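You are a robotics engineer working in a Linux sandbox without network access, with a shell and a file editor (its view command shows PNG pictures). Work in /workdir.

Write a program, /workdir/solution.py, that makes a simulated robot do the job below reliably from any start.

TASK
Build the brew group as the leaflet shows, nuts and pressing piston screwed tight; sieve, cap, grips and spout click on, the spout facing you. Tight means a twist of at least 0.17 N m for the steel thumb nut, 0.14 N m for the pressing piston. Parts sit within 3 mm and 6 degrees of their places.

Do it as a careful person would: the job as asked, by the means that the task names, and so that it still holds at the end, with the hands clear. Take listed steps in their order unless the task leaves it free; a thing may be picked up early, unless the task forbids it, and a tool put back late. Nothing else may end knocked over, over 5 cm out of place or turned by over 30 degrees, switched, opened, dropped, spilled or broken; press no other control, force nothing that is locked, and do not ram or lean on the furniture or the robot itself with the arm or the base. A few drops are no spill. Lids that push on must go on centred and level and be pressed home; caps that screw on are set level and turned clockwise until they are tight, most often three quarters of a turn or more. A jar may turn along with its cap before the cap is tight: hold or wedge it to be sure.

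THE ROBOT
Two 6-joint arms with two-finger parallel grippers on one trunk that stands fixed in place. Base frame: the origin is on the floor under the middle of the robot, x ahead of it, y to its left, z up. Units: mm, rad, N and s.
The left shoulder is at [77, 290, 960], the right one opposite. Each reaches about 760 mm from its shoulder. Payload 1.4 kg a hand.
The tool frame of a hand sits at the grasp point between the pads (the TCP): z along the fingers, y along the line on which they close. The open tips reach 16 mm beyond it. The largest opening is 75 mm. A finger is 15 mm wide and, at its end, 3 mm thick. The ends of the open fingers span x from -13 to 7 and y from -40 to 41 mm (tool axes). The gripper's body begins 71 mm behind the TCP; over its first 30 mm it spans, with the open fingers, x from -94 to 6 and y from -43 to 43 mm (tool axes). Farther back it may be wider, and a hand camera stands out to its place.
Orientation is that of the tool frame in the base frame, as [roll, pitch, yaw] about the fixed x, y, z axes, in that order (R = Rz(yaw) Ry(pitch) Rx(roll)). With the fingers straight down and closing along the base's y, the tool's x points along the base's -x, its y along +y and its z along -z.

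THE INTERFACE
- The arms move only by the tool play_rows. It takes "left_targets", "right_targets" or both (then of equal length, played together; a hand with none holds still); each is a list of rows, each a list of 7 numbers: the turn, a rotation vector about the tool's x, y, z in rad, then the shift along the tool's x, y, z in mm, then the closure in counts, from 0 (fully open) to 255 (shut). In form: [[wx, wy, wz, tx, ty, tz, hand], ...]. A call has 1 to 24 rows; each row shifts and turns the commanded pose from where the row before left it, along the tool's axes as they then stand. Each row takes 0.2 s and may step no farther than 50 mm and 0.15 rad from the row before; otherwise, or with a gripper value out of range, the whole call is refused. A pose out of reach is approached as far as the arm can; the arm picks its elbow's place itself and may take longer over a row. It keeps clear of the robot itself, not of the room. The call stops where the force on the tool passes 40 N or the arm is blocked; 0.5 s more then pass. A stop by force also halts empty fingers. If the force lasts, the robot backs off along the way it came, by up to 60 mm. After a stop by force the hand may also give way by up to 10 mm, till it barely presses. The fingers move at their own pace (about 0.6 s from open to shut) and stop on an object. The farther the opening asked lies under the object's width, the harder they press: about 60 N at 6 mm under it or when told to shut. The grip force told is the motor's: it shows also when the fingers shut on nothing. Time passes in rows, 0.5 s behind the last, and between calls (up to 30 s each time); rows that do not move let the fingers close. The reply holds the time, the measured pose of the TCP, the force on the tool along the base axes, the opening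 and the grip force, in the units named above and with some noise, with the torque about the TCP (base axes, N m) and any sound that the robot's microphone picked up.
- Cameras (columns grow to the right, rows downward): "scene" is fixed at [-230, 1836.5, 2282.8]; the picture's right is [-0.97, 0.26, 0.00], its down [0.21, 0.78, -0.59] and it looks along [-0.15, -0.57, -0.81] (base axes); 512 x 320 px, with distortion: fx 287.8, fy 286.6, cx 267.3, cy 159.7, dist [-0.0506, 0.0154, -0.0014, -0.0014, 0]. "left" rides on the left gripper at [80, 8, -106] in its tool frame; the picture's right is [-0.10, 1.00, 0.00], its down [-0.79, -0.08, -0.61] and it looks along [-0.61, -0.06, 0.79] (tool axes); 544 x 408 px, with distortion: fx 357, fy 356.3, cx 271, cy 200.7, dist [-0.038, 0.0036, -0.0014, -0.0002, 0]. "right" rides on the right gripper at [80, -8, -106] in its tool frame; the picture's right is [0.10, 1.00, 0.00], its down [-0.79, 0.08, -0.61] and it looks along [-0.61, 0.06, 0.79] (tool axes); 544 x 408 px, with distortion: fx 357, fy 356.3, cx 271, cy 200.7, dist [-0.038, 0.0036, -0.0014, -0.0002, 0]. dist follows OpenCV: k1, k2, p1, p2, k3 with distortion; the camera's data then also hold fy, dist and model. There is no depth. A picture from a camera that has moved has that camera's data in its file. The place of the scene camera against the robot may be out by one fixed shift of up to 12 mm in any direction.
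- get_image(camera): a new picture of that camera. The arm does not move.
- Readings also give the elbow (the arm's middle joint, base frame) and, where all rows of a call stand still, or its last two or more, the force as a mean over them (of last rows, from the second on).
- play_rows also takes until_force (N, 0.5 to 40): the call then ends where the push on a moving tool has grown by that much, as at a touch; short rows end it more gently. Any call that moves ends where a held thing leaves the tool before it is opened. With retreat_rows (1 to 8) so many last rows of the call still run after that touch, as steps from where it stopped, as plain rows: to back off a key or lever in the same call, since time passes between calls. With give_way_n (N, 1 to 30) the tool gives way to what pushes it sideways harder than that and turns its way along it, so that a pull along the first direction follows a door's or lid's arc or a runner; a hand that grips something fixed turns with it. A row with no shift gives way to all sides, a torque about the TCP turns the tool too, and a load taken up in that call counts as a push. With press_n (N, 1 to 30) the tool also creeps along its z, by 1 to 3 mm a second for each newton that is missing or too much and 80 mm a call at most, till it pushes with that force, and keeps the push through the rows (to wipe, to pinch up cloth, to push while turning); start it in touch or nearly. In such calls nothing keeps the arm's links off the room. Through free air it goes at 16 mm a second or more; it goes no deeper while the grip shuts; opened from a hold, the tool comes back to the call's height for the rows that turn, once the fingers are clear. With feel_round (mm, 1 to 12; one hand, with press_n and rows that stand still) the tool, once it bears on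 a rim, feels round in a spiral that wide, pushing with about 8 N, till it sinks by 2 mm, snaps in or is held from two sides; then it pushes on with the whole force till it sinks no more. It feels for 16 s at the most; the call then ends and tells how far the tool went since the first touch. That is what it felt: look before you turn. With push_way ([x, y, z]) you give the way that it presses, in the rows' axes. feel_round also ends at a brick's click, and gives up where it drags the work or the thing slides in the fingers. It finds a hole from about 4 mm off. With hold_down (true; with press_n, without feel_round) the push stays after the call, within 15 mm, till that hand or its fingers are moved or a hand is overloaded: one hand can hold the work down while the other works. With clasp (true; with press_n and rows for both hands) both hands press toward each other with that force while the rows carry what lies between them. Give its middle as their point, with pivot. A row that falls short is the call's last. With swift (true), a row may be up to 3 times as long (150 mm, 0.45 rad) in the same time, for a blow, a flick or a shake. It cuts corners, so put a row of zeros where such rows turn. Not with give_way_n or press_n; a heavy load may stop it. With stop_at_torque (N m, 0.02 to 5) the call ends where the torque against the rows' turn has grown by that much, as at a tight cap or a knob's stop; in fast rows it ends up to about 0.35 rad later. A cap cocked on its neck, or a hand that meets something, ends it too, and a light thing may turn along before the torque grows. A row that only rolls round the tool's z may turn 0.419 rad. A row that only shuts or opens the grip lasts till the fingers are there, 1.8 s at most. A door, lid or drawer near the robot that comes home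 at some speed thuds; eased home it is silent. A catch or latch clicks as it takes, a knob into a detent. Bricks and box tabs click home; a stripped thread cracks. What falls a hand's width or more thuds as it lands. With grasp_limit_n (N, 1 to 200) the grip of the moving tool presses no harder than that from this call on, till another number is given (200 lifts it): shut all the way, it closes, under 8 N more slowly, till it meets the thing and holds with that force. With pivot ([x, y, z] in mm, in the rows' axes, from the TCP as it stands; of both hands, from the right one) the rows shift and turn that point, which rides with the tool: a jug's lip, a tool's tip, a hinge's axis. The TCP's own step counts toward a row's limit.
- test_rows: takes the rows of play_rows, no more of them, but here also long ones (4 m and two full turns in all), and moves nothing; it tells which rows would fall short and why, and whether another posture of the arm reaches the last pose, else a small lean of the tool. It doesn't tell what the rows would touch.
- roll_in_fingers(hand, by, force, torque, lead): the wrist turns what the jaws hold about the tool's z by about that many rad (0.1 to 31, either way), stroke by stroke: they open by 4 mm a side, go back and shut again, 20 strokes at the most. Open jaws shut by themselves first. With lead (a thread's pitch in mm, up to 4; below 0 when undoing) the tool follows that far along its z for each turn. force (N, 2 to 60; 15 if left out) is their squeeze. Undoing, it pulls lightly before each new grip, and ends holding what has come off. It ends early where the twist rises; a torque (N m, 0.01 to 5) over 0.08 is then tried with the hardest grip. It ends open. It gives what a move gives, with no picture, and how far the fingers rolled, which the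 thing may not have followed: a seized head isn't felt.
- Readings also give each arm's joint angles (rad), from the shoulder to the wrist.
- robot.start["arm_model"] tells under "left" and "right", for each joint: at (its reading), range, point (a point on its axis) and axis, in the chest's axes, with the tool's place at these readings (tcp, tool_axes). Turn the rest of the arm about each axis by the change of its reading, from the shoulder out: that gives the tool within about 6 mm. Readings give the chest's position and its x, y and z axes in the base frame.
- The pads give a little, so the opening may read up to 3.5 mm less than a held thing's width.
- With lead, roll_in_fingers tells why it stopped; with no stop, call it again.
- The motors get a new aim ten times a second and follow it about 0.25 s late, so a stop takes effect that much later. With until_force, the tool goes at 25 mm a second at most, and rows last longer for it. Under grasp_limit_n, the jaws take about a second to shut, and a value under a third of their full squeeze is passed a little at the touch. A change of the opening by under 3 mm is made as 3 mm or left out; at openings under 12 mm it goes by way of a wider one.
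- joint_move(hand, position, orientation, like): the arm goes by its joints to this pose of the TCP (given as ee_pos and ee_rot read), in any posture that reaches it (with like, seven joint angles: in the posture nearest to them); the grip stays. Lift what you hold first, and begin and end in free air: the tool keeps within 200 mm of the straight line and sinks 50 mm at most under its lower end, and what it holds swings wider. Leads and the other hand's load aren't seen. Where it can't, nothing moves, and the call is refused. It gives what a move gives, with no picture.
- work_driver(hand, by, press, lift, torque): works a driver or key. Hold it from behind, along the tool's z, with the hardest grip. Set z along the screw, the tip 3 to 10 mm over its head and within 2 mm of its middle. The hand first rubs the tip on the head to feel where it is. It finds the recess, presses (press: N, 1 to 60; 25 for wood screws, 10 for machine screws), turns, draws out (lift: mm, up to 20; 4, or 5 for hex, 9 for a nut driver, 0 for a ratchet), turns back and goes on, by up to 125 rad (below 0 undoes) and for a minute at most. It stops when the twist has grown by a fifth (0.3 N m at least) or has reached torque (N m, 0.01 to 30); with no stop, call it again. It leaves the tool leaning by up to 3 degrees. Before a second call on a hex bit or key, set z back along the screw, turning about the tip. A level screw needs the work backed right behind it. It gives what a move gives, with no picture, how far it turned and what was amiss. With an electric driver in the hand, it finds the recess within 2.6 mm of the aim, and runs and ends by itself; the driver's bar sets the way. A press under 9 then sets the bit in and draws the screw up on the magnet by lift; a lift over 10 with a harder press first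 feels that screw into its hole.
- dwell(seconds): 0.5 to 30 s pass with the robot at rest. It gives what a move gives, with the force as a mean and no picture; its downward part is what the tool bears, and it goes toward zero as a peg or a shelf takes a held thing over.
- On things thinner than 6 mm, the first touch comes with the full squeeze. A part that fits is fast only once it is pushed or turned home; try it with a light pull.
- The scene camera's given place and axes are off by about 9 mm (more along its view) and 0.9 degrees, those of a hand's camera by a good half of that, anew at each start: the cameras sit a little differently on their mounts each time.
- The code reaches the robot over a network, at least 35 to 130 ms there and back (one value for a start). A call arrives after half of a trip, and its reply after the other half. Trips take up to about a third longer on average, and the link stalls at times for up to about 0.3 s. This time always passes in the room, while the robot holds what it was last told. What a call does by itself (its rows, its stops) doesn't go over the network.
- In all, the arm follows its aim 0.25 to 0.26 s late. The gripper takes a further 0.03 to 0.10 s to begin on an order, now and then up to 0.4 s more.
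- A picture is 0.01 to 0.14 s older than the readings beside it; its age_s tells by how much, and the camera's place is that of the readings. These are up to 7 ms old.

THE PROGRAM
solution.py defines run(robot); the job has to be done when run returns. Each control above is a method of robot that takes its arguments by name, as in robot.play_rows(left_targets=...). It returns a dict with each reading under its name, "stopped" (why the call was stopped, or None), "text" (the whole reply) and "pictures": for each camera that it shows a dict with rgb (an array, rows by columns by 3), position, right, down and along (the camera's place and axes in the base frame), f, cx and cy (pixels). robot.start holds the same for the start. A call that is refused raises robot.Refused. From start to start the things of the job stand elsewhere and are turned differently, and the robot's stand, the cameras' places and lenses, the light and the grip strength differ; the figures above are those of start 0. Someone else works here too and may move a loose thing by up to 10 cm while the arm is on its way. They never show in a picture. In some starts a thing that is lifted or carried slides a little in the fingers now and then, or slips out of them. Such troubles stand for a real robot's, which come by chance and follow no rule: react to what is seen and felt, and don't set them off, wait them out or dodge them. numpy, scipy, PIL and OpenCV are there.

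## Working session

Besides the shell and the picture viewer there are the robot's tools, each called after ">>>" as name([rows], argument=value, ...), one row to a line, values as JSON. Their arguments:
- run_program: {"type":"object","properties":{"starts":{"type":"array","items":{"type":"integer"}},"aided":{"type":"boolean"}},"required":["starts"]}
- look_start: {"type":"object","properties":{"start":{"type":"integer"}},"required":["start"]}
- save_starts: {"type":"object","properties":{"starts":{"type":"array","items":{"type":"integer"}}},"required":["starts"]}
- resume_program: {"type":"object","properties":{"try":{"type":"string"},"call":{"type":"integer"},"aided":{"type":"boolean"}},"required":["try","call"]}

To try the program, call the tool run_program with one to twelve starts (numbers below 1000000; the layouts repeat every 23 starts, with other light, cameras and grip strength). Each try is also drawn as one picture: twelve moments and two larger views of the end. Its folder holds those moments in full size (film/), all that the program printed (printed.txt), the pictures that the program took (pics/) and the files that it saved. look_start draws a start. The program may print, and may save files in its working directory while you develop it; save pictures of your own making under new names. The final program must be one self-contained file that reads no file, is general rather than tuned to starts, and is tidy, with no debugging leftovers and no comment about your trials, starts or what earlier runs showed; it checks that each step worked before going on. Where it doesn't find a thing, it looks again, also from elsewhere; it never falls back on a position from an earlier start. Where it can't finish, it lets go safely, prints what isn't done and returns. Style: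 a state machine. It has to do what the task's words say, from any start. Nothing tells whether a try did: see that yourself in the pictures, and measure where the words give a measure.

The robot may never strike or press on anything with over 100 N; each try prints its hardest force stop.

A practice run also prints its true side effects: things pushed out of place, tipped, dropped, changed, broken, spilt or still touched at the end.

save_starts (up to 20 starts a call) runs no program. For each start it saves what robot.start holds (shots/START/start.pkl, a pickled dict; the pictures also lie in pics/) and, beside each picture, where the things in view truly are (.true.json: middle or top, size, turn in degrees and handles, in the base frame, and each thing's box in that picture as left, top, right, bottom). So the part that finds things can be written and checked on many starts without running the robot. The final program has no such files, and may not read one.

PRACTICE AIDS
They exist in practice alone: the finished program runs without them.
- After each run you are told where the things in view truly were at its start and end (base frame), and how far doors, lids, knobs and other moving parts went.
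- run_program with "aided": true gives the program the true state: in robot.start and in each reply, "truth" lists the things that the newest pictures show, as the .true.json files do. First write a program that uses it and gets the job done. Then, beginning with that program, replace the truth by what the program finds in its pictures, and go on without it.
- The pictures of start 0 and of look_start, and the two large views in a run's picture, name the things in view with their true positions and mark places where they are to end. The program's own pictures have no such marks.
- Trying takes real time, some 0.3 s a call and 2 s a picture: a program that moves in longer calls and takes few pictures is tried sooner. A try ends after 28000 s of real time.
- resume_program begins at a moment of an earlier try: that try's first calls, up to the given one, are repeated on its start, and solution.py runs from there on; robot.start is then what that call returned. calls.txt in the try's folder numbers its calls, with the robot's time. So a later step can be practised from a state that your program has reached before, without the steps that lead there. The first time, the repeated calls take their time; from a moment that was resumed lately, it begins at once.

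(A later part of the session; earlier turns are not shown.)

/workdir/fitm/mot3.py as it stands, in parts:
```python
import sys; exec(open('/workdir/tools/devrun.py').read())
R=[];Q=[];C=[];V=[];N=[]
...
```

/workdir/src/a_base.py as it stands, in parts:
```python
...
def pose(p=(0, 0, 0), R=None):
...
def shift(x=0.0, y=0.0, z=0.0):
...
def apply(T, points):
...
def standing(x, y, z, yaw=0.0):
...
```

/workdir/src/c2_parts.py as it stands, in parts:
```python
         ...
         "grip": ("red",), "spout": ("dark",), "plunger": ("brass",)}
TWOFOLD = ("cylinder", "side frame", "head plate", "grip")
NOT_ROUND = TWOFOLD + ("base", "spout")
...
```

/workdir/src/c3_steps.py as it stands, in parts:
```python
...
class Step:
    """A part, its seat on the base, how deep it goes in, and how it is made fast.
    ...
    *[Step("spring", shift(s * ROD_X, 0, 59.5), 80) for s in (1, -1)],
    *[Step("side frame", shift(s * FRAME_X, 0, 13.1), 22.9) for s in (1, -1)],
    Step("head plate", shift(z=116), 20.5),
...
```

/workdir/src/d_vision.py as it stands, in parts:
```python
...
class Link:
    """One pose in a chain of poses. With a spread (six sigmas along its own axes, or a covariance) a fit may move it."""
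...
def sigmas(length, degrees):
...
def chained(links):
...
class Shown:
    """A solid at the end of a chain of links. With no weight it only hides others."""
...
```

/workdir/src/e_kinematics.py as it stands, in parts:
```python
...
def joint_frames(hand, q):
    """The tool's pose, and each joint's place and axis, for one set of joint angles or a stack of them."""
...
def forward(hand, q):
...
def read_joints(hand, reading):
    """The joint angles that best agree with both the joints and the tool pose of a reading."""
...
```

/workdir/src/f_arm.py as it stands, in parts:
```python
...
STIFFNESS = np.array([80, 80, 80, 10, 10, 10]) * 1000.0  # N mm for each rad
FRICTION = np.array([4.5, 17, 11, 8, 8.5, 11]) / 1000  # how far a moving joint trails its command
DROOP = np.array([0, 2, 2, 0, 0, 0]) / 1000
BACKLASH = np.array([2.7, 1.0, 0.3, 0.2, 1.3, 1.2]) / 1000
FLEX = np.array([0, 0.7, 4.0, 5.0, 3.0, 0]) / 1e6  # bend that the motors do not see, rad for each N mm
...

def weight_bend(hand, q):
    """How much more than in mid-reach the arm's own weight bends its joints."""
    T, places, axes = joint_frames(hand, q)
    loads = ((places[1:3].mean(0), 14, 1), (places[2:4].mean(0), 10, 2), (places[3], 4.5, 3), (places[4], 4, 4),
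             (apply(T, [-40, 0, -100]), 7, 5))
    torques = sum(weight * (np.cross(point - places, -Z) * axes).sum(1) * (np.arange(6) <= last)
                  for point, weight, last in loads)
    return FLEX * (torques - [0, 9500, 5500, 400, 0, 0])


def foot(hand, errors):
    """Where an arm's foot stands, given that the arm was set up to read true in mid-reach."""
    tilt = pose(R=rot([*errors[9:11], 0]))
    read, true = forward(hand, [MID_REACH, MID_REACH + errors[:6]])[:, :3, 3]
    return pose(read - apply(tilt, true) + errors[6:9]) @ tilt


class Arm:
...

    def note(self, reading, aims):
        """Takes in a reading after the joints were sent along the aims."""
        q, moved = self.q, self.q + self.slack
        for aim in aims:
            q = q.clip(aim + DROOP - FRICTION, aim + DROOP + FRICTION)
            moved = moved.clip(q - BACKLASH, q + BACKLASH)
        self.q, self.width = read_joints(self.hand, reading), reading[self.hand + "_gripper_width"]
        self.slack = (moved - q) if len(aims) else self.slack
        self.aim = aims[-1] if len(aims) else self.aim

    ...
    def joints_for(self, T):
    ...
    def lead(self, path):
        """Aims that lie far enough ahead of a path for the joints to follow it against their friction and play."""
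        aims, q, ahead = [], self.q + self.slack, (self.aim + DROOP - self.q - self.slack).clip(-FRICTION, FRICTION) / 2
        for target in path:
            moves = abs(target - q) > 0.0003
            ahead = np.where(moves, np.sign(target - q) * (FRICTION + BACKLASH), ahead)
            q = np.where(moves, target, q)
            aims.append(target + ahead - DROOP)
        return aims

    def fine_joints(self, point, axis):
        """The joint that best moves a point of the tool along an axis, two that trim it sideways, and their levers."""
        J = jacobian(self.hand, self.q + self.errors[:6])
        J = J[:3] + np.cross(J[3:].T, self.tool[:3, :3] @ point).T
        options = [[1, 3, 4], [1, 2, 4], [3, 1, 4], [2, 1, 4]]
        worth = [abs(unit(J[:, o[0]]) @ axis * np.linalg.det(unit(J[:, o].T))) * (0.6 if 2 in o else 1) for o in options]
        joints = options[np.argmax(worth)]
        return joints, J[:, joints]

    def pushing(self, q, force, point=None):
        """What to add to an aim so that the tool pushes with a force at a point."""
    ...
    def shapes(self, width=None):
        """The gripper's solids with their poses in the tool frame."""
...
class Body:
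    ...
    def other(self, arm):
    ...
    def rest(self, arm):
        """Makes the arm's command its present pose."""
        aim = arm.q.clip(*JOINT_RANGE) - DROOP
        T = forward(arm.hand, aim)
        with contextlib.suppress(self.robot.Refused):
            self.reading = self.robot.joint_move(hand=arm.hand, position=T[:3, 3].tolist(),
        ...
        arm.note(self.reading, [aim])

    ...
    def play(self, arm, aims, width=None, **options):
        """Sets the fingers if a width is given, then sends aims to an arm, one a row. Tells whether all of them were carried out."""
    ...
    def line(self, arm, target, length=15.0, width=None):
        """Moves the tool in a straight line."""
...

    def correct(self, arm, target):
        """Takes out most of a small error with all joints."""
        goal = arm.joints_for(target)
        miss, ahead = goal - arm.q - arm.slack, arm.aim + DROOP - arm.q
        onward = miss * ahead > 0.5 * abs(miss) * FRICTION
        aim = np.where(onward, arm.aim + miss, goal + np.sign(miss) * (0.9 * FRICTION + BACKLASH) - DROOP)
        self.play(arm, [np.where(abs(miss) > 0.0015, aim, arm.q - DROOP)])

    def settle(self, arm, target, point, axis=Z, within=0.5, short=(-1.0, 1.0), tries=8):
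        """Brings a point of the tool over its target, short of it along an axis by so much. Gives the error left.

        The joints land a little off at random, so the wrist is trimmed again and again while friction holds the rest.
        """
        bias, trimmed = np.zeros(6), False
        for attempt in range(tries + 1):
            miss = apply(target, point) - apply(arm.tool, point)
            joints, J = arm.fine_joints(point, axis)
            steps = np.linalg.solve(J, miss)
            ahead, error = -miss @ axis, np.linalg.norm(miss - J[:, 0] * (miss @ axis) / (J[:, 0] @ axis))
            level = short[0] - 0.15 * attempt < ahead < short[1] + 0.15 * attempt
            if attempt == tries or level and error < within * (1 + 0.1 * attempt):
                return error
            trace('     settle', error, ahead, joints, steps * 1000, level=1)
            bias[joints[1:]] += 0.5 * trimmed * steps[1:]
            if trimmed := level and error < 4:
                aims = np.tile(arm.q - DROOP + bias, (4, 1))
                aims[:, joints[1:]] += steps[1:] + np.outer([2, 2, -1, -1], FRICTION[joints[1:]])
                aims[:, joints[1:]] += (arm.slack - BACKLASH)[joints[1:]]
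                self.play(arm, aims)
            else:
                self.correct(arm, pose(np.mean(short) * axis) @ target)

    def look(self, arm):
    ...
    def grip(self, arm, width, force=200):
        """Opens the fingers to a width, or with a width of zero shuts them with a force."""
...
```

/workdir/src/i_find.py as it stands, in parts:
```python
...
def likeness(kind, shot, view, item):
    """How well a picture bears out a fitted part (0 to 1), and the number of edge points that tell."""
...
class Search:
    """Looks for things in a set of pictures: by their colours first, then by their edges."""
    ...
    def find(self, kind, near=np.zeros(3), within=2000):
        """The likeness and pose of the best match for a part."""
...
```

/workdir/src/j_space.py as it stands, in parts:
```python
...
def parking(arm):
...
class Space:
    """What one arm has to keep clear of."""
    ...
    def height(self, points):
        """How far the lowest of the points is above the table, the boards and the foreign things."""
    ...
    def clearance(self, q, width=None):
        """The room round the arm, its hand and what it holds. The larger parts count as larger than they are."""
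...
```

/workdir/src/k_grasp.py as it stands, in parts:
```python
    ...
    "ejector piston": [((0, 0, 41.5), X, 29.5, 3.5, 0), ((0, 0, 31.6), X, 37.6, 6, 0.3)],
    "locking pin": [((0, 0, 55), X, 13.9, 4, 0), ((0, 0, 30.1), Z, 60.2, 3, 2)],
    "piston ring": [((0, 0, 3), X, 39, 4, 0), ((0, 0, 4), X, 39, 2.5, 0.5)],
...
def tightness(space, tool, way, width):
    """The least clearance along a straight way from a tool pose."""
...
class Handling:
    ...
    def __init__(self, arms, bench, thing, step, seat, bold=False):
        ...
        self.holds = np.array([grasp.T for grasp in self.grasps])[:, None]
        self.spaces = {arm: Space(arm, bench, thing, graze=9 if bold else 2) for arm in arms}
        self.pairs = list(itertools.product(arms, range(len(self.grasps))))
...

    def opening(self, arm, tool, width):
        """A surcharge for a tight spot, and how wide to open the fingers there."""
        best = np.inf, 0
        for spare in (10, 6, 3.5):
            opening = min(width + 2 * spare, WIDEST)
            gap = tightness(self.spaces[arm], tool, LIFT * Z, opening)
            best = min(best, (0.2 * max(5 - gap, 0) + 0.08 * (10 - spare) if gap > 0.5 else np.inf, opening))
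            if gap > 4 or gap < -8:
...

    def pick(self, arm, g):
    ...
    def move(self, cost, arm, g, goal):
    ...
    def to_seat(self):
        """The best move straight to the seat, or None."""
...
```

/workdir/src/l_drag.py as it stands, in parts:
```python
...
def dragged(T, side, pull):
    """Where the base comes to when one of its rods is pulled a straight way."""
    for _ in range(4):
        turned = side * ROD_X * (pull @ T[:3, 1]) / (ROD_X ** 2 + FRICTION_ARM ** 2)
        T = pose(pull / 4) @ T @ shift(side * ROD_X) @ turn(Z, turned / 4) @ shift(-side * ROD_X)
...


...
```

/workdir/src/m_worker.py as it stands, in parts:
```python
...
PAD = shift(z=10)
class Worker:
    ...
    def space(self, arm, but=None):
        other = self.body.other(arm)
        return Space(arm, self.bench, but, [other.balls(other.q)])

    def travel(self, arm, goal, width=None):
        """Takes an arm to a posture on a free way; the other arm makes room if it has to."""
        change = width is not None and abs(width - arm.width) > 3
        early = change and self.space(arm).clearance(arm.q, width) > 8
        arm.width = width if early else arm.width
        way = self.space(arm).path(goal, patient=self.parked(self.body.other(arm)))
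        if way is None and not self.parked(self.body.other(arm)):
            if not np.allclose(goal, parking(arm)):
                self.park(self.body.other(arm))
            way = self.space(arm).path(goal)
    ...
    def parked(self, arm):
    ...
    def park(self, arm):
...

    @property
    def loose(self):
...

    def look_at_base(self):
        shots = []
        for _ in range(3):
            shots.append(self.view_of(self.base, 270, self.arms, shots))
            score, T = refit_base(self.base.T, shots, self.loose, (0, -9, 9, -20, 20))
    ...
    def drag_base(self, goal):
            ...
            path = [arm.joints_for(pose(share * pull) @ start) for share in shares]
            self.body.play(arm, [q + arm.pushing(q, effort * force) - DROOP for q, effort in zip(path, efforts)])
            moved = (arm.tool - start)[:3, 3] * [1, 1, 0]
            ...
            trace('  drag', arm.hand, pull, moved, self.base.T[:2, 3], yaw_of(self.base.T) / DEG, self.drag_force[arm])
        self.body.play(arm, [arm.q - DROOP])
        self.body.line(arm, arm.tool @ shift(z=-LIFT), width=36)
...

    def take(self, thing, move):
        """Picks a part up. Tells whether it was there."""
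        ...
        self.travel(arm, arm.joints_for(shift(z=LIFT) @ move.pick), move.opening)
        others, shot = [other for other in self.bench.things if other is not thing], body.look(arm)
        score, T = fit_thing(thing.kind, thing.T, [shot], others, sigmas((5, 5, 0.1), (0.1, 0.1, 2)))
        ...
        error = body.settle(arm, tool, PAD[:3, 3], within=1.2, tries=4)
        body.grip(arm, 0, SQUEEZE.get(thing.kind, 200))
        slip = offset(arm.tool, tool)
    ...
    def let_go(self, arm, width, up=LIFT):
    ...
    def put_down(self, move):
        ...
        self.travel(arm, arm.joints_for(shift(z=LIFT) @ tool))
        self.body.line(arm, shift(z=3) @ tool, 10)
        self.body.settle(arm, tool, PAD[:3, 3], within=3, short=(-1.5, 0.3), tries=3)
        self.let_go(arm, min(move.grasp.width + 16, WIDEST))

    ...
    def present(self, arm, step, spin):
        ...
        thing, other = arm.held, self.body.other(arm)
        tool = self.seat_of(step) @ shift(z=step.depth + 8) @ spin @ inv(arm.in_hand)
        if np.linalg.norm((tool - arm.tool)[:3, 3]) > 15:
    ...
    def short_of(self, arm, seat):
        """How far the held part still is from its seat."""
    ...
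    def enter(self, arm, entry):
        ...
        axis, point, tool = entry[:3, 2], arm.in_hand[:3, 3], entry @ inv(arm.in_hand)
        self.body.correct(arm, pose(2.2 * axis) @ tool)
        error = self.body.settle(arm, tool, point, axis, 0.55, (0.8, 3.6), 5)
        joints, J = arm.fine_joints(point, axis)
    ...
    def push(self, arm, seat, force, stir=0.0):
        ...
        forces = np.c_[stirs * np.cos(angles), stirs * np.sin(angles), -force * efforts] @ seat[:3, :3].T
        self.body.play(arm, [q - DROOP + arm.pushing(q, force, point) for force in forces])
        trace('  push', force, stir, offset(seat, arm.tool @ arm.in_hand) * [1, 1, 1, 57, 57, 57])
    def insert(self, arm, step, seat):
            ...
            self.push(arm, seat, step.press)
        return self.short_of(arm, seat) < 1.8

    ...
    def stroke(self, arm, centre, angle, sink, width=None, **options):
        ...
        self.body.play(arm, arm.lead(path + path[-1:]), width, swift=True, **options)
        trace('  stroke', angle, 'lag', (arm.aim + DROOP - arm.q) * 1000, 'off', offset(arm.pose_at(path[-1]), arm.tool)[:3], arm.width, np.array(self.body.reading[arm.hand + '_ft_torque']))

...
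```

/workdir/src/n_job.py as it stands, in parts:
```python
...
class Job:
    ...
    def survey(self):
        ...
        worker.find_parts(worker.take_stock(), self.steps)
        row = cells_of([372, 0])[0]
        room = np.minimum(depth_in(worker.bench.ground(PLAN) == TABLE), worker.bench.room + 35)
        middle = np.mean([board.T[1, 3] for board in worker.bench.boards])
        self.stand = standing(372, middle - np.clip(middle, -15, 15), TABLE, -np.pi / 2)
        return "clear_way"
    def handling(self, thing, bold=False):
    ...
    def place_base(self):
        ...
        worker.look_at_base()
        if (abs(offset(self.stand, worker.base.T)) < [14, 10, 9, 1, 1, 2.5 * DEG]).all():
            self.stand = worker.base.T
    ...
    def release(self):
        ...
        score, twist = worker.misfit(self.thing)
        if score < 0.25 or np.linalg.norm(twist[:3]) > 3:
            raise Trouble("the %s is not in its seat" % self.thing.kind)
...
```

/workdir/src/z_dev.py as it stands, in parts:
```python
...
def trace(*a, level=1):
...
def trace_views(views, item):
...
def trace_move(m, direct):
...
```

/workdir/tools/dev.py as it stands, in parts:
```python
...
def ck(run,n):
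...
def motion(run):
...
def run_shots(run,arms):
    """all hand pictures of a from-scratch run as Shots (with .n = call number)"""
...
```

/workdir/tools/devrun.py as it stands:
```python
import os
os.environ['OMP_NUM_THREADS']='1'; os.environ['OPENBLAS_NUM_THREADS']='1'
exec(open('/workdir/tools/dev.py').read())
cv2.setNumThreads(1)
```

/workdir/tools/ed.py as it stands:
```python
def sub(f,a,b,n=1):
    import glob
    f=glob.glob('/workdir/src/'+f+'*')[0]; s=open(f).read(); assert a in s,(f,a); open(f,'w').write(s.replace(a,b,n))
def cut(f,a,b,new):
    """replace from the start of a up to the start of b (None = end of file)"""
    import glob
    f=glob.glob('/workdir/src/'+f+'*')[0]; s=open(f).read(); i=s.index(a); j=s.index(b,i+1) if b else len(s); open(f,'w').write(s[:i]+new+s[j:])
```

```bash
cd /workdir && cat > fitm/mot4.py <<'EOF'
import sys; exec(open('/workdir/tools/devrun.py').read())
for run in sys.argv[1:]:
  for H in HANDS[:1]:
    o=[]
    for n,h,q0,a0,aims,q1,held,st,*_ in motion(run):
        if h!=H or not ('follow' in st or 'settle' in st or 'correct' in st) or not len(aims): continue
        sag=(weight_bend(h,q1)/(FLEX+1e-12)+[0,9500,5500,400,0,0])/STIFFNESS; F=np.array([5,9.5,7.5,9,9.5,10.5])/1000+.1*abs(sag)
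        q=q0.copy()
        for a in aims: q=q.clip(a+.028*sag-F,a+.028*sag+F)
        o.append('%d%s%s'%(n,st[-3][0] if st[-3]!='follow' else st[-4][0].upper(),np.round((forward(h,q1)-forward(h,q))[:3,3],1)))
    print(run,H,' '.join(o).replace('  ',' ').replace('[ ','['))
EOF
python3 fitm/mot4.py 017_start10
```

```text
017_start10 left 2t[-1.3 -0.2 -1.7] 5s[-0.1 -1.8 -0.4] 7s[-0.5 0.2 -1.5] 9s[-1.1 0.8 0. ] 11s[-0.9 -0.7 0.2] 13s[0.2 -0.9 -0.2] 15s[-0.2 1.3 -0.6] 17s[0.4 1.3 0.6] 19s[0.3 -0.6 2.1] 21s[-0.2 -0.3 -2.1] 23s[-0.6 1.1 -0.6] 43t[-0.8 -0.8 0.8] 45t[-1.4 0.6 -5.1] 47t[0.5 -1.9 0. ] 49l[1.3 -1.  3. ] 50t[-0.1 -0.9 1.1] 51l[0.3 -0.3 1.7] 52s[1.2 -1.2 3.1] 53s[1.5 -0.4 4.7] 54s[2.8 -1.6 6.9] 55s[4.7 -1.6 8.9] 57l[-1.4 0.9 -3.5] 58t[-2.3 1.9 0.2] 59t[0.1 -0.1 0.5] 60l[0.3 1. 1.8] 61s[0.2 2.1 6. ] 62s[3.7 2. 9.8] 63s[3.8 1.9 10.8] 65l[-1.8 -0.6 -0.5] 66t[-3. -1.3 -1.3] 68t[-1.5 -0.3 0.2] 80t[0.5 -3.4 2.9] 81l[0.6 -1.7 2.5] 86l[-0.4 0.5 -2.5] 87t[0.3 1. 0. ] 89t[-1.4 2.  0.8] 101t[0. -1.3 0.7] 102l[0.3 -1.6 2. ] 107l[-0.3 0.4 -1.3] 108t[-1.7 -0. -0.9] 110t[-1.5 -1.2 -1.3] 120t[-3.1 -1.1 -2.7] 121l[-0.2 -1. -0.8] 125l[-1. -0.9 -0.7] 126t[-2.  0.2 -0.2] 128t[0. 1. 0.7] 130l[0.4 -0.8 0.6] 131t[-0.9 0.1 0.1] 132l[0.3 0.3 1.4] 133s[-0. -0.8 0.7] 135l[-3.8 0.6 -5.1] 136t[-3. -0.7 -1.9] 137l[0.1 0.1 -1.3] 141e[-1.3 0.4 -2.9] 142e[-1.2 -1.  0.4] 143e[-1.7 -0.6 -0.3] 144e[-0.4 -3.1 0.2] 145e[-1.3 0.5 -0.3] 146e[-1. -0.1 -0.4] 149l[-1.9 0.6 -1. ] 150l[-0.7 0.7 0.3] 153e[-2.4 1.3 -1.7] 154s[-1.1 -0.5 -0.5] 155s[-0.6 -1.2 0.3] 157l[-0.2 -0.1 1.5] 159l[-1.4 1.1 -2.1] 160l[-0.9 0.8 0.6] 163e[-1.8 0.8 -0.5] 164e[-1. -0.9 -1.3] 165s[-0.6 0.8 -0.1] 166e[-1.9 -0.2 -0.2] 167e[-0.7 -0.4 -0.2] 170l[-1.6 1.2 -0.5]
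```

```bash
cd /workdir && python3 - <<'EOF'
exec(open('/workdir/tools/ed.py').read())
cut('f_','FRICTION = np','BACKLASH','FRICTION = np.array([5, 9, 7.5, 9, 9.2, 10.5]) / 1000  # how far a moving joint trails its command without a load\n')
cut('f_','def weight_bend','def foot','''def weight_torques(hand, q):
    T, places, axes = joint_frames(hand, q)
    points = np.array([places[1:3].mean(0), places[2:4].mean(0), places[3], places[4], apply(T, [-40, 0, -100])])
    borne = np.array([[14], [10], [4.5], [4], [7]]) * np.tri(5, 6, 1)
    return (borne * (np.cross(points[:, None] - places, -Z) * axes).sum(2)).sum(0)


def weight_bend(hand, q):
    """How much more than in mid-reach the arm's own weight bends its joints."""
    return FLEX * (weight_torques(hand, q) - [0, 9500, 5500, 400, 0, 0])


''')
cut('f_','    def note(self','    @property','''    def resistance(self, q):
        """How far the joints droop under their command, and how far they trail it as they move."""
        sag = weight_torques(self.hand, q) / STIFFNESS
        return 0.028 * sag + (self.pushing(q, -WEIGHT.get(self.held.kind, 0.1) * Z) if self.held else 0), FRICTION + 0.1 * abs(sag)

    @property
    def at_ease(self):
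        """The aim that keeps the arm where it is, with no force."""
        return self.q - self.resistance(self.q)[0]

    def note(self, reading, aims):
        """Takes in a reading after the joints were sent along the aims."""
        q, moved = self.q, self.q + self.slack
        for aim in aims:
            droop, friction = self.resistance(aim)
            q = q.clip(aim + droop - friction, aim + droop + friction)
            moved = moved.clip(q - BACKLASH, q + BACKLASH)
            self.aim, self.slack = aim, moved - q
        self.q, self.width = read_joints(self.hand, reading), reading[self.hand + "_gripper_width"]

''')
cut('f_','        aims, q, ahead = [], self.q','    def fine_joints','''        aims, q, side = [], self.q + self.slack, ((self.aim - self.at_ease) / FRICTION).clip(-1, 1) / 2
        for target in path:
            moves, (droop, friction) = abs(target - q) > 0.0003, self.resistance(target)
            side, q = np.where(moves, np.sign(target - q), side), np.where(moves, target, q)
            aims.append(target + side * (friction + BACKLASH) - droop)
        return aims

''')
sub('f_','aim = arm.q.clip(*JOINT_RANGE) - DROOP','aim = arm.at_ease.clip(*JOINT_RANGE)')
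cut('f_','    def correct(self','    def look','''    def correct(self, arm, target):
        """Takes out most of a small error with all joints."""
        miss, ahead = arm.joints_for(target) - arm.q - arm.slack, arm.aim - arm.at_ease
        _, friction = arm.resistance(arm.q)
        lag = np.where(np.sign(miss) * ahead > 0.5 * friction, np.minimum(abs(ahead), 1.2 * friction), 0.85 * friction + BACKLASH)
        self.play(arm, [arm.at_ease + (abs(miss) > 0.0015) * (miss + np.sign(miss) * lag)])

    def settle(self, arm, target, point, axis=Z, within=0.5, short=(-1.0, 1.0), tries=8):
        """Brings a point of the tool over its target, short of it along an axis by so much. Gives the error left.

        The joints land a little off at random, so the wrist is trimmed again and again while friction holds the rest.
        """
        bias, trimmed = np.zeros(6), False
        for attempt in range(tries + 1):
            miss = apply(target, point) - apply(arm.tool, point)
            (main, *trims), J = arm.fine_joints(point, axis)
            steps = np.linalg.solve(J, miss)[1:]
            ahead, error = -miss @ axis, np.linalg.norm(miss - J[:, 0] * (miss @ axis) / (J[:, 0] @ axis))
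            level = short[0] - 0.15 * attempt < ahead < short[1] + 0.15 * attempt
            if attempt == tries or level and error < within * (1 + 0.15 * attempt):
                return error
            trace('     settle', error, ahead, trims, steps * 1000)
            bias[trims] += 0.5 * trimmed * steps
            if trimmed := level and error < 4:
                aims = np.tile(arm.at_ease + bias, (4, 1))
                aims[:, trims] += steps + (arm.slack - BACKLASH + np.outer([1.7, 1.7, -0.8, -0.8], arm.resistance(arm.q)[1]))[:, trims]
                self.play(arm, aims)
            else:
                self.correct(arm, pose(np.mean(short) * axis) @ target)

''')
sub('f_','(main, *trims)','(_, *trims)')
sub('c2','TWOFOLD = (','WEIGHT = {"side frame": 0.6, "head plate": 0.7, "cylinder": 0.4, "pressing piston": 0.6, "thumb nut": 0.3}\nTWOFOLD = (')
import glob
s=open('src/m_worker.py').read()
s=s.replace('arm.q - DROOP','arm.at_ease').replace('effort * force) - DROOP for','effort * force) - arm.resistance(q)[0] for').replace('[q - DROOP + arm.pushing','[arm.at_ease + arm.pushing').replace('(arm.aim + DROOP - arm.q)','(arm.aim - arm.at_ease)')
open('src/m_worker.py','w').write(s)
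cut('c3','    *[Step("side frame"','HOSTS','''    *[Step("side frame", shift(s * FRAME_X, 0, 15.5), 21.5) for s in (1, -1)],
    Step("head plate", shift(z=118.5), 18),
    *[Step("thumb nut", shift(s * ROD_X, 0, 126.5), 13, fuss=3, torque=0.17) for s in (-1, 1)],
    Step("pressing piston", shift(z=102.5), 26, fuss=3, torque=0.14),
    Step("plunger", shift(z=142.5), 19.6, fuss=0.5),
    Step("cap", shift(z=162.5), 10, press=20),
    Step("spout", shift(z=177.4), 8.9, fuss=2, press=20),
    *[Step("grip", shift(s * TAB_X, 0, 126.5), 6.5, fuss=3, press=20) for s in (-1, 1)],
]
''')
sub('m_','''        change = width is not None''','''        other = self.body.other(arm)
        if self.space(arm).clearance(goal) < min(Space(arm, self.bench).clearance(goal), 5):
            self.park(other)
        change = width is not None''')
sub('m_','''patient=self.parked(self.body.other(arm)))
        if way is None and not self.parked(self.body.other(arm)):
            if not np.allclose(goal, parking(arm)):
                self.park(self.body.other(arm))''','''patient=self.parked(other))
        if way is None and not self.parked(other):
            if not np.allclose(goal, parking(arm)):
                self.park(other)''')
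cut('m_','''        others, shot = [other for''','        body.grip(arm, 0, SQUEEZE','''        score, miss = self.last_look(arm, thing)
        trace('  take', thing.kind, arm.hand, score, miss)
        if score < 0.25 or np.linalg.norm(miss) > 8:
            return False
        tool = pose(miss) @ move.pick
        body.line(arm, shift(z=16) @ tool)
        if np.linalg.norm((arm.tool - tool)[:2, 3]) > (move.opening - move.grasp.width) / 5:
            body.correct(arm, shift(z=14) @ tool)
        body.line(arm, shift(z=0.5) @ tool, 5)
        error = body.settle(arm, tool, PAD[:3, 3], within=1.4, tries=3)
''')
sub('m_','    def take(self','''    def last_look(self, arm, thing):
        """A part's likeness from just over it, and how far off the arm reckons it. The things round it tell the height."""
        shot, tool = self.body.look(arm), Link(arm.tool, sigmas(1.0, 0.05))
        near = [(other.solid, other.T) for other in [thing, *self.bench.things, *self.bench.boards]
                if np.linalg.norm(other.middle - thing.middle) < 200]
        near = near[:1] + [pair for pair in near if pair[1] is not thing.T] + [(HOLDERS[board.kind], board.T) for board in self.bench.boards]
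        items = [Shown(solid, [Link(pose(T[:3, 3]), sigmas((0.5, 0.5, 0.05), (0.02, 0.02, 0.3))), Link(pose(R=T[:3, :3]))]) for solid, T in near]
        view = shot.view(items, tool)
        fit([view], (10, 9, 7, 5, 4, 3, 2, 1.5), 160)
        trace_views([view], items[0])
        seen = arm.tool @ inv(tool.T) @ chained(items[0].links)
        return likeness(thing.kind, shot, view, items[0])[0], apply(seen, thing.solid.middle) - thing.middle

    def take(self''')
cut('m_','''        self.body.line(arm, shift(z=3) @ tool, 10)''','        self.let_go(arm, min(','''        self.body.line(arm, shift(z=-3.5) @ tool, 7)
''')
sub('m_','''        self.body.correct(arm, pose(2.2 * axis) @ tool)
        error = self.body.settle(arm, tool, point, axis, 0.55, (0.8, 3.6), 5)''','''        error = self.body.settle(arm, tool, point, axis, 0.5, (1.8, 5.5), 6)''')
sub('m_','shift(z=step.depth + 8) @ spin','shift(z=step.depth + 7) @ spin')
sub('m_','return self.short_of(arm, seat) < 1.8','return self.short_of(arm, seat) < 4')
sub('n_','twist[:3]) > 3:','twist[:3]) > 6:'); sub('n_','for _ in range(3):\n            seat','for _ in range(4):\n            seat')
sub('k_','"locking pin": [((0, 0, 55), X, 13.9, 4, 0),','"locking pin": [((0, 0, 53), X, 13.9, 2, 0), ((0, 0, 50), X, 13.9, -0.5, 0.4),')
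sub('k_','''        best = np.inf, 0
        for spare''','''        best, space = (np.inf, 0), self.spaces[arm]
        if min(space.gap(solid, tool @ T, space.points) for spare in (0, 3) for solid, T in arm.shapes(width + 2 * spare)[:2]) < 0.5:
            return best
        for spare''')
sub('k_','gap = tightness(self.spaces[arm], tool, LIFT * Z, opening)','gap = tightness(space, tool, LIFT * Z, opening)')
sub('k_','graze=9 if bold else 2','graze=9 if bold else 0.5')
sub('n_','< [14, 10, 9, 1, 1, 2.5 * DEG]','< [16, 13, 9, 1, 1, 3.5 * DEG]')
cut('n_','        row = cells_of','        middle = np.mean','')
sub('n_','standing(372,','standing(373,')
EOF
grep -n DROOP src/*.py; python3 - <<'EOF'
exec(open('/workdir/tools/devrun.py').read())
import os; os.chdir('/tmp')
job=ck('017_start17',111); w=job.worker; shots=run_shots('017_start17',w.arms); s=[s for s in shots if s.n==117][0]; s.width=34
th=job.thing; sc,th.T=Search(w.bench,[x for x in shots if x.n in(113,115)],[t for t in w.bench.things if t is not th]).find(th.kind,th.middle,60)
a=w.arms[0]; a.q=s.bent-weight_bend('left',s.bent); a.slack*=0; w.body.look=lambda a:s
print(w.last_look(a,th)); job.steps=STEPS[1:]; t=time.time(); m=job.handling(th).to_seat(); trace_move(m,1); print(time.time()-t, m.pick[:3,3], th.middle)
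EOF
```

```text
(0.7938037082634548, array([0.74, 0.45, 2.77]))
   0   plan seat 1.1 left pick42 put44 w14+20 [391.  91. 766.]
0.9355661869049072 [356.85 358.14 766.44] [388.12 357.82 755.92]
```

```bash
cd /workdir; ls; wc -l src/*.py tools/*; cat solution.py; cat resume.txt 2>/dev/null
```

```text
exp
fitm
pics
resume.txt
runs
shots
solution.py
src
start0
tools
   103 src/a_base.py
   220 src/b_solid.py
    49 src/c1_gripper.py
   152 src/c2_parts.py
    34 src/c3_steps.py
   210 src/d_vision.py
    77 src/e_kinematics.py
   238 src/f_arm.py
    51 src/g_bench.py
   208 src/h_eyes.py
   176 src/i_find.py
   126 src/j_space.py
   194 src/k_grasp.py
    52 src/l_drag.py
   406 src/m_worker.py
   106 src/n_job.py
    71 src/z_dev.py
   131 tools/dev.py
     4 tools/devrun.py
     7 tools/ed.py
    11 tools/grid.py
    13 tools/mlog.py
    13 tools/mont.py
     3 tools/o.sh
     5 tools/par.sh
    12 tools/tab.py
  2672 total
exec(open('/workdir/tools/devrun.py').read())
def run(robot): dev_run(robot, steps=lambda s: {16: STEPS[:1] + STEPS[2:], 1: STEPS[7:], 10: STEPS[7:10] + STEPS[12:], 17: STEPS[1:2] + STEPS[4:10] + STEPS[16:]}[s])
015_start1 148
```

```bash
cd /workdir; cat src/a_base.py src/c3_steps.py src/n_job.py src/z_dev.py tools/devrun.py
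```

```text
"""Builds the brew group with two soft arms and their hand cameras.

Every thing has a geometric model that is fitted to the edges in the pictures. The same fits calibrate
the arms, find the loose parts, tell how a part sits in the fingers and check it once it is placed.
Lengths are in mm, angles in rad, poses are 4 x 4 matrices in the robot's base frame.
"""
import collections
import contextlib
import functools
import heapq
import itertools
import operator

import cv2
import numpy as np
from scipy.optimize import least_squares
from scipy.spatial import ConvexHull, cKDTree
from scipy.spatial.transform import Rotation

DEG = np.pi / 180
X, Y, Z = np.eye(3)
RANDOM = np.random.default_rng(0)
first = operator.itemgetter(0)


class Trouble(Exception):
    """A step did not go as planned."""


# ---------------------------------------------------------------- poses

def unit(v):
    v = np.asarray(v, float)
    return v / (np.linalg.norm(v, axis=-1, keepdims=True) + 1e-12)


def wrap(angle, period=2 * np.pi):
    return (angle + period / 2) % period - period / 2


def rot(vector):
    return cv2.Rodrigues(np.asarray(vector, float))[0]


def rotvec(R):
    return Rotation.from_matrix(R[..., :3, :3]).as_rotvec()


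def pose(p=(0, 0, 0), R=None):
    T = np.eye(4)
    T[:3, 3] = p
    if R is not None:
        T[:3, :3] = R
    return T


def shift(x=0.0, y=0.0, z=0.0):
    return pose((x, y, z))


def turn(axis, angle):
    return pose(R=rot(np.asarray(axis) * angle))


def inv(T):
    return pose(-T[:3, :3].T @ T[:3, 3], T[:3, :3].T)


def apply(T, points):
    return np.asarray(points) @ T[:3, :3].T + T[:3, 3]


def nudge(T, twist):
    """T moved by a shift and a turn along its own axes."""
    return T @ pose(twist[:3], rot(twist[3:]))


def offset(A, B):
    """The twist that nudges A to B, for single poses or stacks of them."""
    D = np.linalg.inv(A) @ B
    return np.concatenate([D[..., :3, 3], rotvec(D)], -1)


def standing(x, y, z, yaw=0.0):
    return pose((x, y, z), rot(Z * yaw))


def yaw_of(T):
    return np.arctan2(T[1, 0], T[0, 0])


def angle_between(a, b):
    return np.arccos(np.clip(unit(a) @ unit(b), -1, 1))


def swing(a, b):
    """The smallest rotation that takes direction a to direction b."""
    axis = np.cross(a, b)
    if np.linalg.norm(axis) < 1e-9:
        axis = np.cross(a, X if abs(unit(a)[0]) < 0.9 else Y)
    return rot(unit(axis) * angle_between(a, b))


# ---------------------------------------------------------------- the leaflet's steps

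class Step:
    """A part, its seat on the base, how deep it goes in, and how it is made fast.

    The fuss tells how much a tilted hand hinders the fitting.
    """

    def __init__(self, kind, seat, depth, fuss=1.0, press=0, torque=0.0):
        self.kind, self.seat, self.depth, self.fuss, self.press, self.torque = kind, seat, depth, fuss, press, torque


STEPS = [
    Step("ejector piston", shift(z=15.4), 23.9),
    Step("locking pin", pose(PIN_HOLE + 30.2 * Y) @ turn(X, np.pi / 2), 30.2, fuss=-0.5),
    Step("piston ring", shift(z=49.3), 11.1),
    Step("sieve", shift(z=55.9), 4.5, press=20),
    Step("cylinder", shift(z=39.9), 99.6),
    *[Step("spring", shift(s * ROD_X, 0, 59.5), 80) for s in (1, -1)],
    *[Step("side frame", shift(s * FRAME_X, 0, 15.5), 21.5) for s in (1, -1)],
    Step("head plate", shift(z=118.5), 18),
    *[Step("thumb nut", shift(s * ROD_X, 0, 126.5), 13, fuss=3, torque=0.17) for s in (-1, 1)],
    Step("pressing piston", shift(z=102.5), 26, fuss=3, torque=0.14),
    Step("plunger", shift(z=142.5), 19.6, fuss=0.5),
    Step("cap", shift(z=162.5), 10, press=20),
    Step("spout", shift(z=177.4), 8.9, fuss=2, press=20),
    *[Step("grip", shift(s * TAB_X, 0, 126.5), 6.5, fuss=3, press=20) for s in (-1, 1)],
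]
HOSTS = {"piston ring": "ejector piston", "sieve": "ejector piston", "pressing piston": "head plate",
         "plunger": "pressing piston", "cap": "plunger", "spout": "cap", "grip": "head plate"}
LIFT = 45.0  # how far the hand comes straight down on a part, and lifts it
LET_GO = 3.5  # how far each finger opens to let go at a seat


# ---------------------------------------------------------------- the job, as a state machine

SQUEEZE = {"piston ring": 10}


class Job:
    """Each state is a method that gives the name of the next one."""

    def __init__(self, robot):
        self.worker, self.steps = Worker(robot), list(STEPS)
        self.state, self.thing, self.move, self.stand = "survey", None, None, None

    def run(self):
        while self.state:
            trace_state(self)
            self.state = getattr(self, self.state)()

    def survey(self):
        worker = self.worker
        worker.find_parts(worker.take_stock(), self.steps)
        middle = np.mean([board.T[1, 3] for board in worker.bench.boards])
        self.stand = standing(373, middle - np.clip(middle, -15, 15), TABLE, -np.pi / 2)
        return "clear_way"

    def handling(self, thing, bold=False):
        step = next(step for step in self.steps if step.kind == thing.kind)
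        return Handling(self.worker.arms, self.worker.bench, thing, step, self.stand @ step.seat, bold)

    def lane(self, points):
        """How far points are from the way of the base to its stand."""
        line = np.linspace(self.worker.base.T[:2, 3], self.stand[:2, 3], 12)
        return np.linalg.norm(points[..., None, :2] - line, axis=-1).min(-1)

    def clear_way(self):
        worker = self.worker
        for thing in worker.loose:
            cloud = thing.cloud
            if (self.lane(cloud) < np.where(worker.bench.ground(cloud) > TABLE, 0, 145)).any():
                worker.inspect(thing)
                allowed = self.lane(PLAN) > 190 + thing.solid.radius
                move = self.handling(thing).to_bench(allowed) or self.handling(thing, True).to_bench(allowed)
                if worker.take(thing, move):
                    worker.put_down(move)
                return "clear_way"
        return "place_base"

    def place_base(self):
        worker = self.worker
        worker.look_at_base()
        if (abs(offset(self.stand, worker.base.T)) < [16, 13, 9, 1, 1, 3.5 * DEG]).all():
            self.stand = worker.base.T
            return "choose"
        worker.drag_base(self.stand)
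        return "place_base"

    def choose(self):
        if not self.steps:
            return None
        self.thing = min((thing for thing in self.worker.loose if thing.kind == self.steps[0].kind),
                         key=lambda thing: np.linalg.norm(thing.middle - self.stand[:3, 3]))
        return "fetch"

    def fetch(self):
        worker, thing = self.worker, self.thing
        if not any(np.linalg.norm((T - thing.T)[:3, 3]) < 5 for T in worker.bench.racked(thing.kind)):
            worker.inspect(thing)
        handling = self.handling(thing)
        direct = self.move = handling.to_seat()
        if direct is None or direct.cost > 3:
            detour = handling.to_bench() or self.handling(thing, True).to_bench()
            if direct is None or detour and detour.cost + 1 < direct.cost:
                self.move = detour
        trace_move(self.move, self.move is direct)
        if not worker.take(thing, self.move):
            return "fetch"
        if self.move is direct:
            return "fit"
        worker.put_down(self.move)
        return "fetch"

    def fit(self):
        worker, step, arm = self.worker, self.steps[0], self.move.arm
        spin = inv(self.stand @ step.seat) @ self.move.goal
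        for _ in range(4):
            seat = worker.present(arm, step, spin)
            if worker.insert(arm, step, seat):
                return "release"
            worker.withdraw(arm, step, seat)
        raise Trouble("the %s does not go in" % step.kind)

    def release(self):
        worker = self.worker
        worker.let_go(self.move.arm, self.move.grasp.width + 2 * LET_GO, 22)
        at = self.thing.T
        worker.built[self.thing] = self.steps[0]
        self.thing.T = worker.seat_of(self.steps[0]) @ inv(self.stand @ self.steps[0].seat) @ self.move.goal
        if self.steps[0].torque:
            self.thing.T = at
            worker.screw(self.move.arm, self.thing, len(self.steps) % 2 == 0)
        score, twist = worker.misfit(self.thing)
        if score < 0.25 or np.linalg.norm(twist[:3]) > 6:
            raise Trouble("the %s is not in its seat" % self.thing.kind)
        self.steps.pop(0)
        return "choose"


# development hooks (stripped by the build)
import pickle, sys, time, os, json, traceback
VERBOSE = 1
np.set_printoptions(legacy='1.25')
class DEV: calls = 0; truth = []; pics = 0; stop = None; time = 0; seen = collections.Counter(); most = 4
def trace(*a, level=1):
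    if level <= VERBOSE: print('%4d' % DEV.calls, *[np.round(x, 2 if np.abs(x).max() < 1 else 1).tolist() if isinstance(x, (np.ndarray, float, np.floating)) or isinstance(x, list) and x and isinstance(x[0], np.ndarray) else x for x in a], flush=True)
def trace_call(arm, r):
    extra = [l for l in r['text'].split('\n') if l and not l.startswith(('left_', 'right_', 'time', 'chest', 'left joints', 'right joints'))]
    if extra or r['stopped']: trace('   !', arm.hand, r['time'], r['stopped'], str(extra)[:330])
def trace_motion(arm, r, aims):
    with open('motion.pkl', 'ab') as f: pickle.dump((DEV.calls, arm.hand, arm.q, arm.aim, np.array(aims), read_joints(arm.hand, r), bool(arm.held), [x.name for x in traceback.extract_stack()[-7:-2]], r[arm.hand + '_contact_force'], r[arm.hand + '_ft_torque'], r[arm.hand + '_gripper_width']), f)
def true_of(kind, middle):
    c = [t for t in DEV.truth if KIND.get(t['name'], t['name']) == kind]
    if not c: return 'no truth'
    t = min(c, key=lambda t: np.linalg.norm(middle - t['centre'])); return f"off {(middle - t['centre']).round(1).tolist()} true yaw {t['yaw']} tilt {t['tilt']}"
def true_in(base, thing):
    b = [t for t in DEV.truth if t['name'] == 'brew group base'][0]; c = [t for t in DEV.truth if KIND.get(t['name'], t['name']) == thing.kind]
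    if not c: return 'no truth'
    t = min(c, key=lambda t: np.linalg.norm(thing.middle - t['centre']))
    return f"mine {apply(inv(base.T), thing.middle).round(1).tolist()} true {apply(inv(standing(*b['centre'][:2], 740, b['yaw'] * DEG)), t['centre']).round(1).tolist()} tilt {t['tilt']} z {t['foot_top_z']}"
def trace_thing(kind, score, T, shots=()):
    if T is None: return trace('  found', kind, 'NONE')
    th = Thing(kind, T); trace('  found', kind, score, th.middle.round(), 'yaw', round(yaw_of(T) / DEG), 'lean', round(lean_of(kind, T) / DEG), true_of(kind, th.middle))
    if shots: it = th.shown(); trace_views([s.view([it]) for s in shots], it)
def trace_views(views, item):
    try: sheet([overlay(v, crop=item, pad=45, size=420, text=str(DEV.calls)) for v in views], len(views), 'v%04d.jpg' % DEV.calls)
    except Exception as e: trace('no overlay', e)
def trace_move(m, direct):
    trace('  plan', 'NONE' if m is None else f"{'seat' if direct else 'bench'} {m.cost:.1f} {m.arm.hand} pick{angle_between(m.pick[:3,2],-Z)/DEG:.0f} put{angle_between((m.goal@m.grasp.T)[:3,2],-Z)/DEG:.0f} w{m.grasp.width:.0f}+{m.opening-m.grasp.width:.0f} {m.goal[:3,3].round()}")
class Halt(BaseException): pass
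def trace_state(job):
    if job.state == 'choose' and hasattr(job, 'after_survey'): job.steps = job.after_survey; del job.after_survey
    b = job.worker.body; robot, reading = b.robot, b.reading; b.robot = None; b.reading = {k: v for k, v in reading.items() if k != 'pictures'}; b.sounds = ''
    blob = pickle.dumps(job); b.robot = robot
    import zlib; open('ck%04d.pkl' % DEV.calls, 'wb').write(zlib.compress(blob, 1))
    trace('==', job.state, job.steps[0].kind if job.steps else '', f'cpu {time.process_time():.0f} wall {time.time() - DEV.t0:.0f} pics {DEV.pics} t {DEV.time:.0f}')
    DEV.seen[job.state, len(job.steps)] += 1
    if DEV.stop and DEV.stop(job) or DEV.seen[job.state, len(job.steps)] > (12 if job.state == 'place_base' else DEV.most): raise Halt()
class Counted:
    def __init__(self, robot): self._r = robot
    def __getattr__(self, name):
        f = getattr(self._r, name)
        if not callable(f) or name == 'Refused': return f
        def call(**kw):
            r = f(**kw); DEV.calls += 1; DEV.time = r.get('time', DEV.time)
            if name == 'get_image':
                DEV.pics += 1; new = r.get('truth') or []
                for t in new:
                    old = [o for o in DEV.truth if o['name'] == t['name'] and not any(o is n for n in new)]
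                    twin = t['name'] in ('long spring', 'side frame', 'steel thumb nut', 'release grip')
                    DEV.truth = [o for o in DEV.truth if not (any(o is x for x in old) and (not twin or np.linalg.norm(np.subtract(o['centre'], t['centre'])) < 25))] + [t]
            return r
        return call
def dev_run(robot, stop=None, hook=None, steps=None):
    sys.stdout = open('out.txt', 'w', buffering=1); DEV.t0 = time.time(); DEV.stop = stop
    import types, zlib; m = sys.modules.setdefault(Job.__module__, types.ModuleType('x'))
    for k, v in list(globals().items()):
        if isinstance(v, type) and not hasattr(m, k): setattr(m, k, v)
    Thing.__getstate__ = lambda s: {k: v for k, v in s.__dict__.items() if k != 'solid'}
    Thing.__setstate__ = lambda s, d: s.__dict__.update(d, solid=SOLIDS[d['kind']])
    if robot.start.get('time', 1) > 0:
        run, call = open('/workdir/resume.txt').read().split(); DEV.calls = int(call)
        job = pickle.loads(zlib.decompress(open('/workdir/runs/%s/ck%04d.pkl' % (run, DEV.calls), 'rb').read())); job.worker.body.robot = Counted(robot)
        job.steps = [min((s for s in STEPS if s.kind == o.kind), key=lambda s: np.abs(s.seat - o.seat).sum()) for o in job.steps]
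    else:
        job = Job(Counted(robot))
        if steps: job.after_survey = steps(int(os.getcwd().split('start')[-1]))
    try: (hook or Job.run)(job)
    except Halt: pass
    except Exception: traceback.print_exc(file=sys.stdout)
import os
os.environ['OMP_NUM_THREADS']='1'; os.environ['OPENBLAS_NUM_THREADS']='1'
exec(open('/workdir/tools/dev.py').read())
cv2.setNumThreads(1)
```

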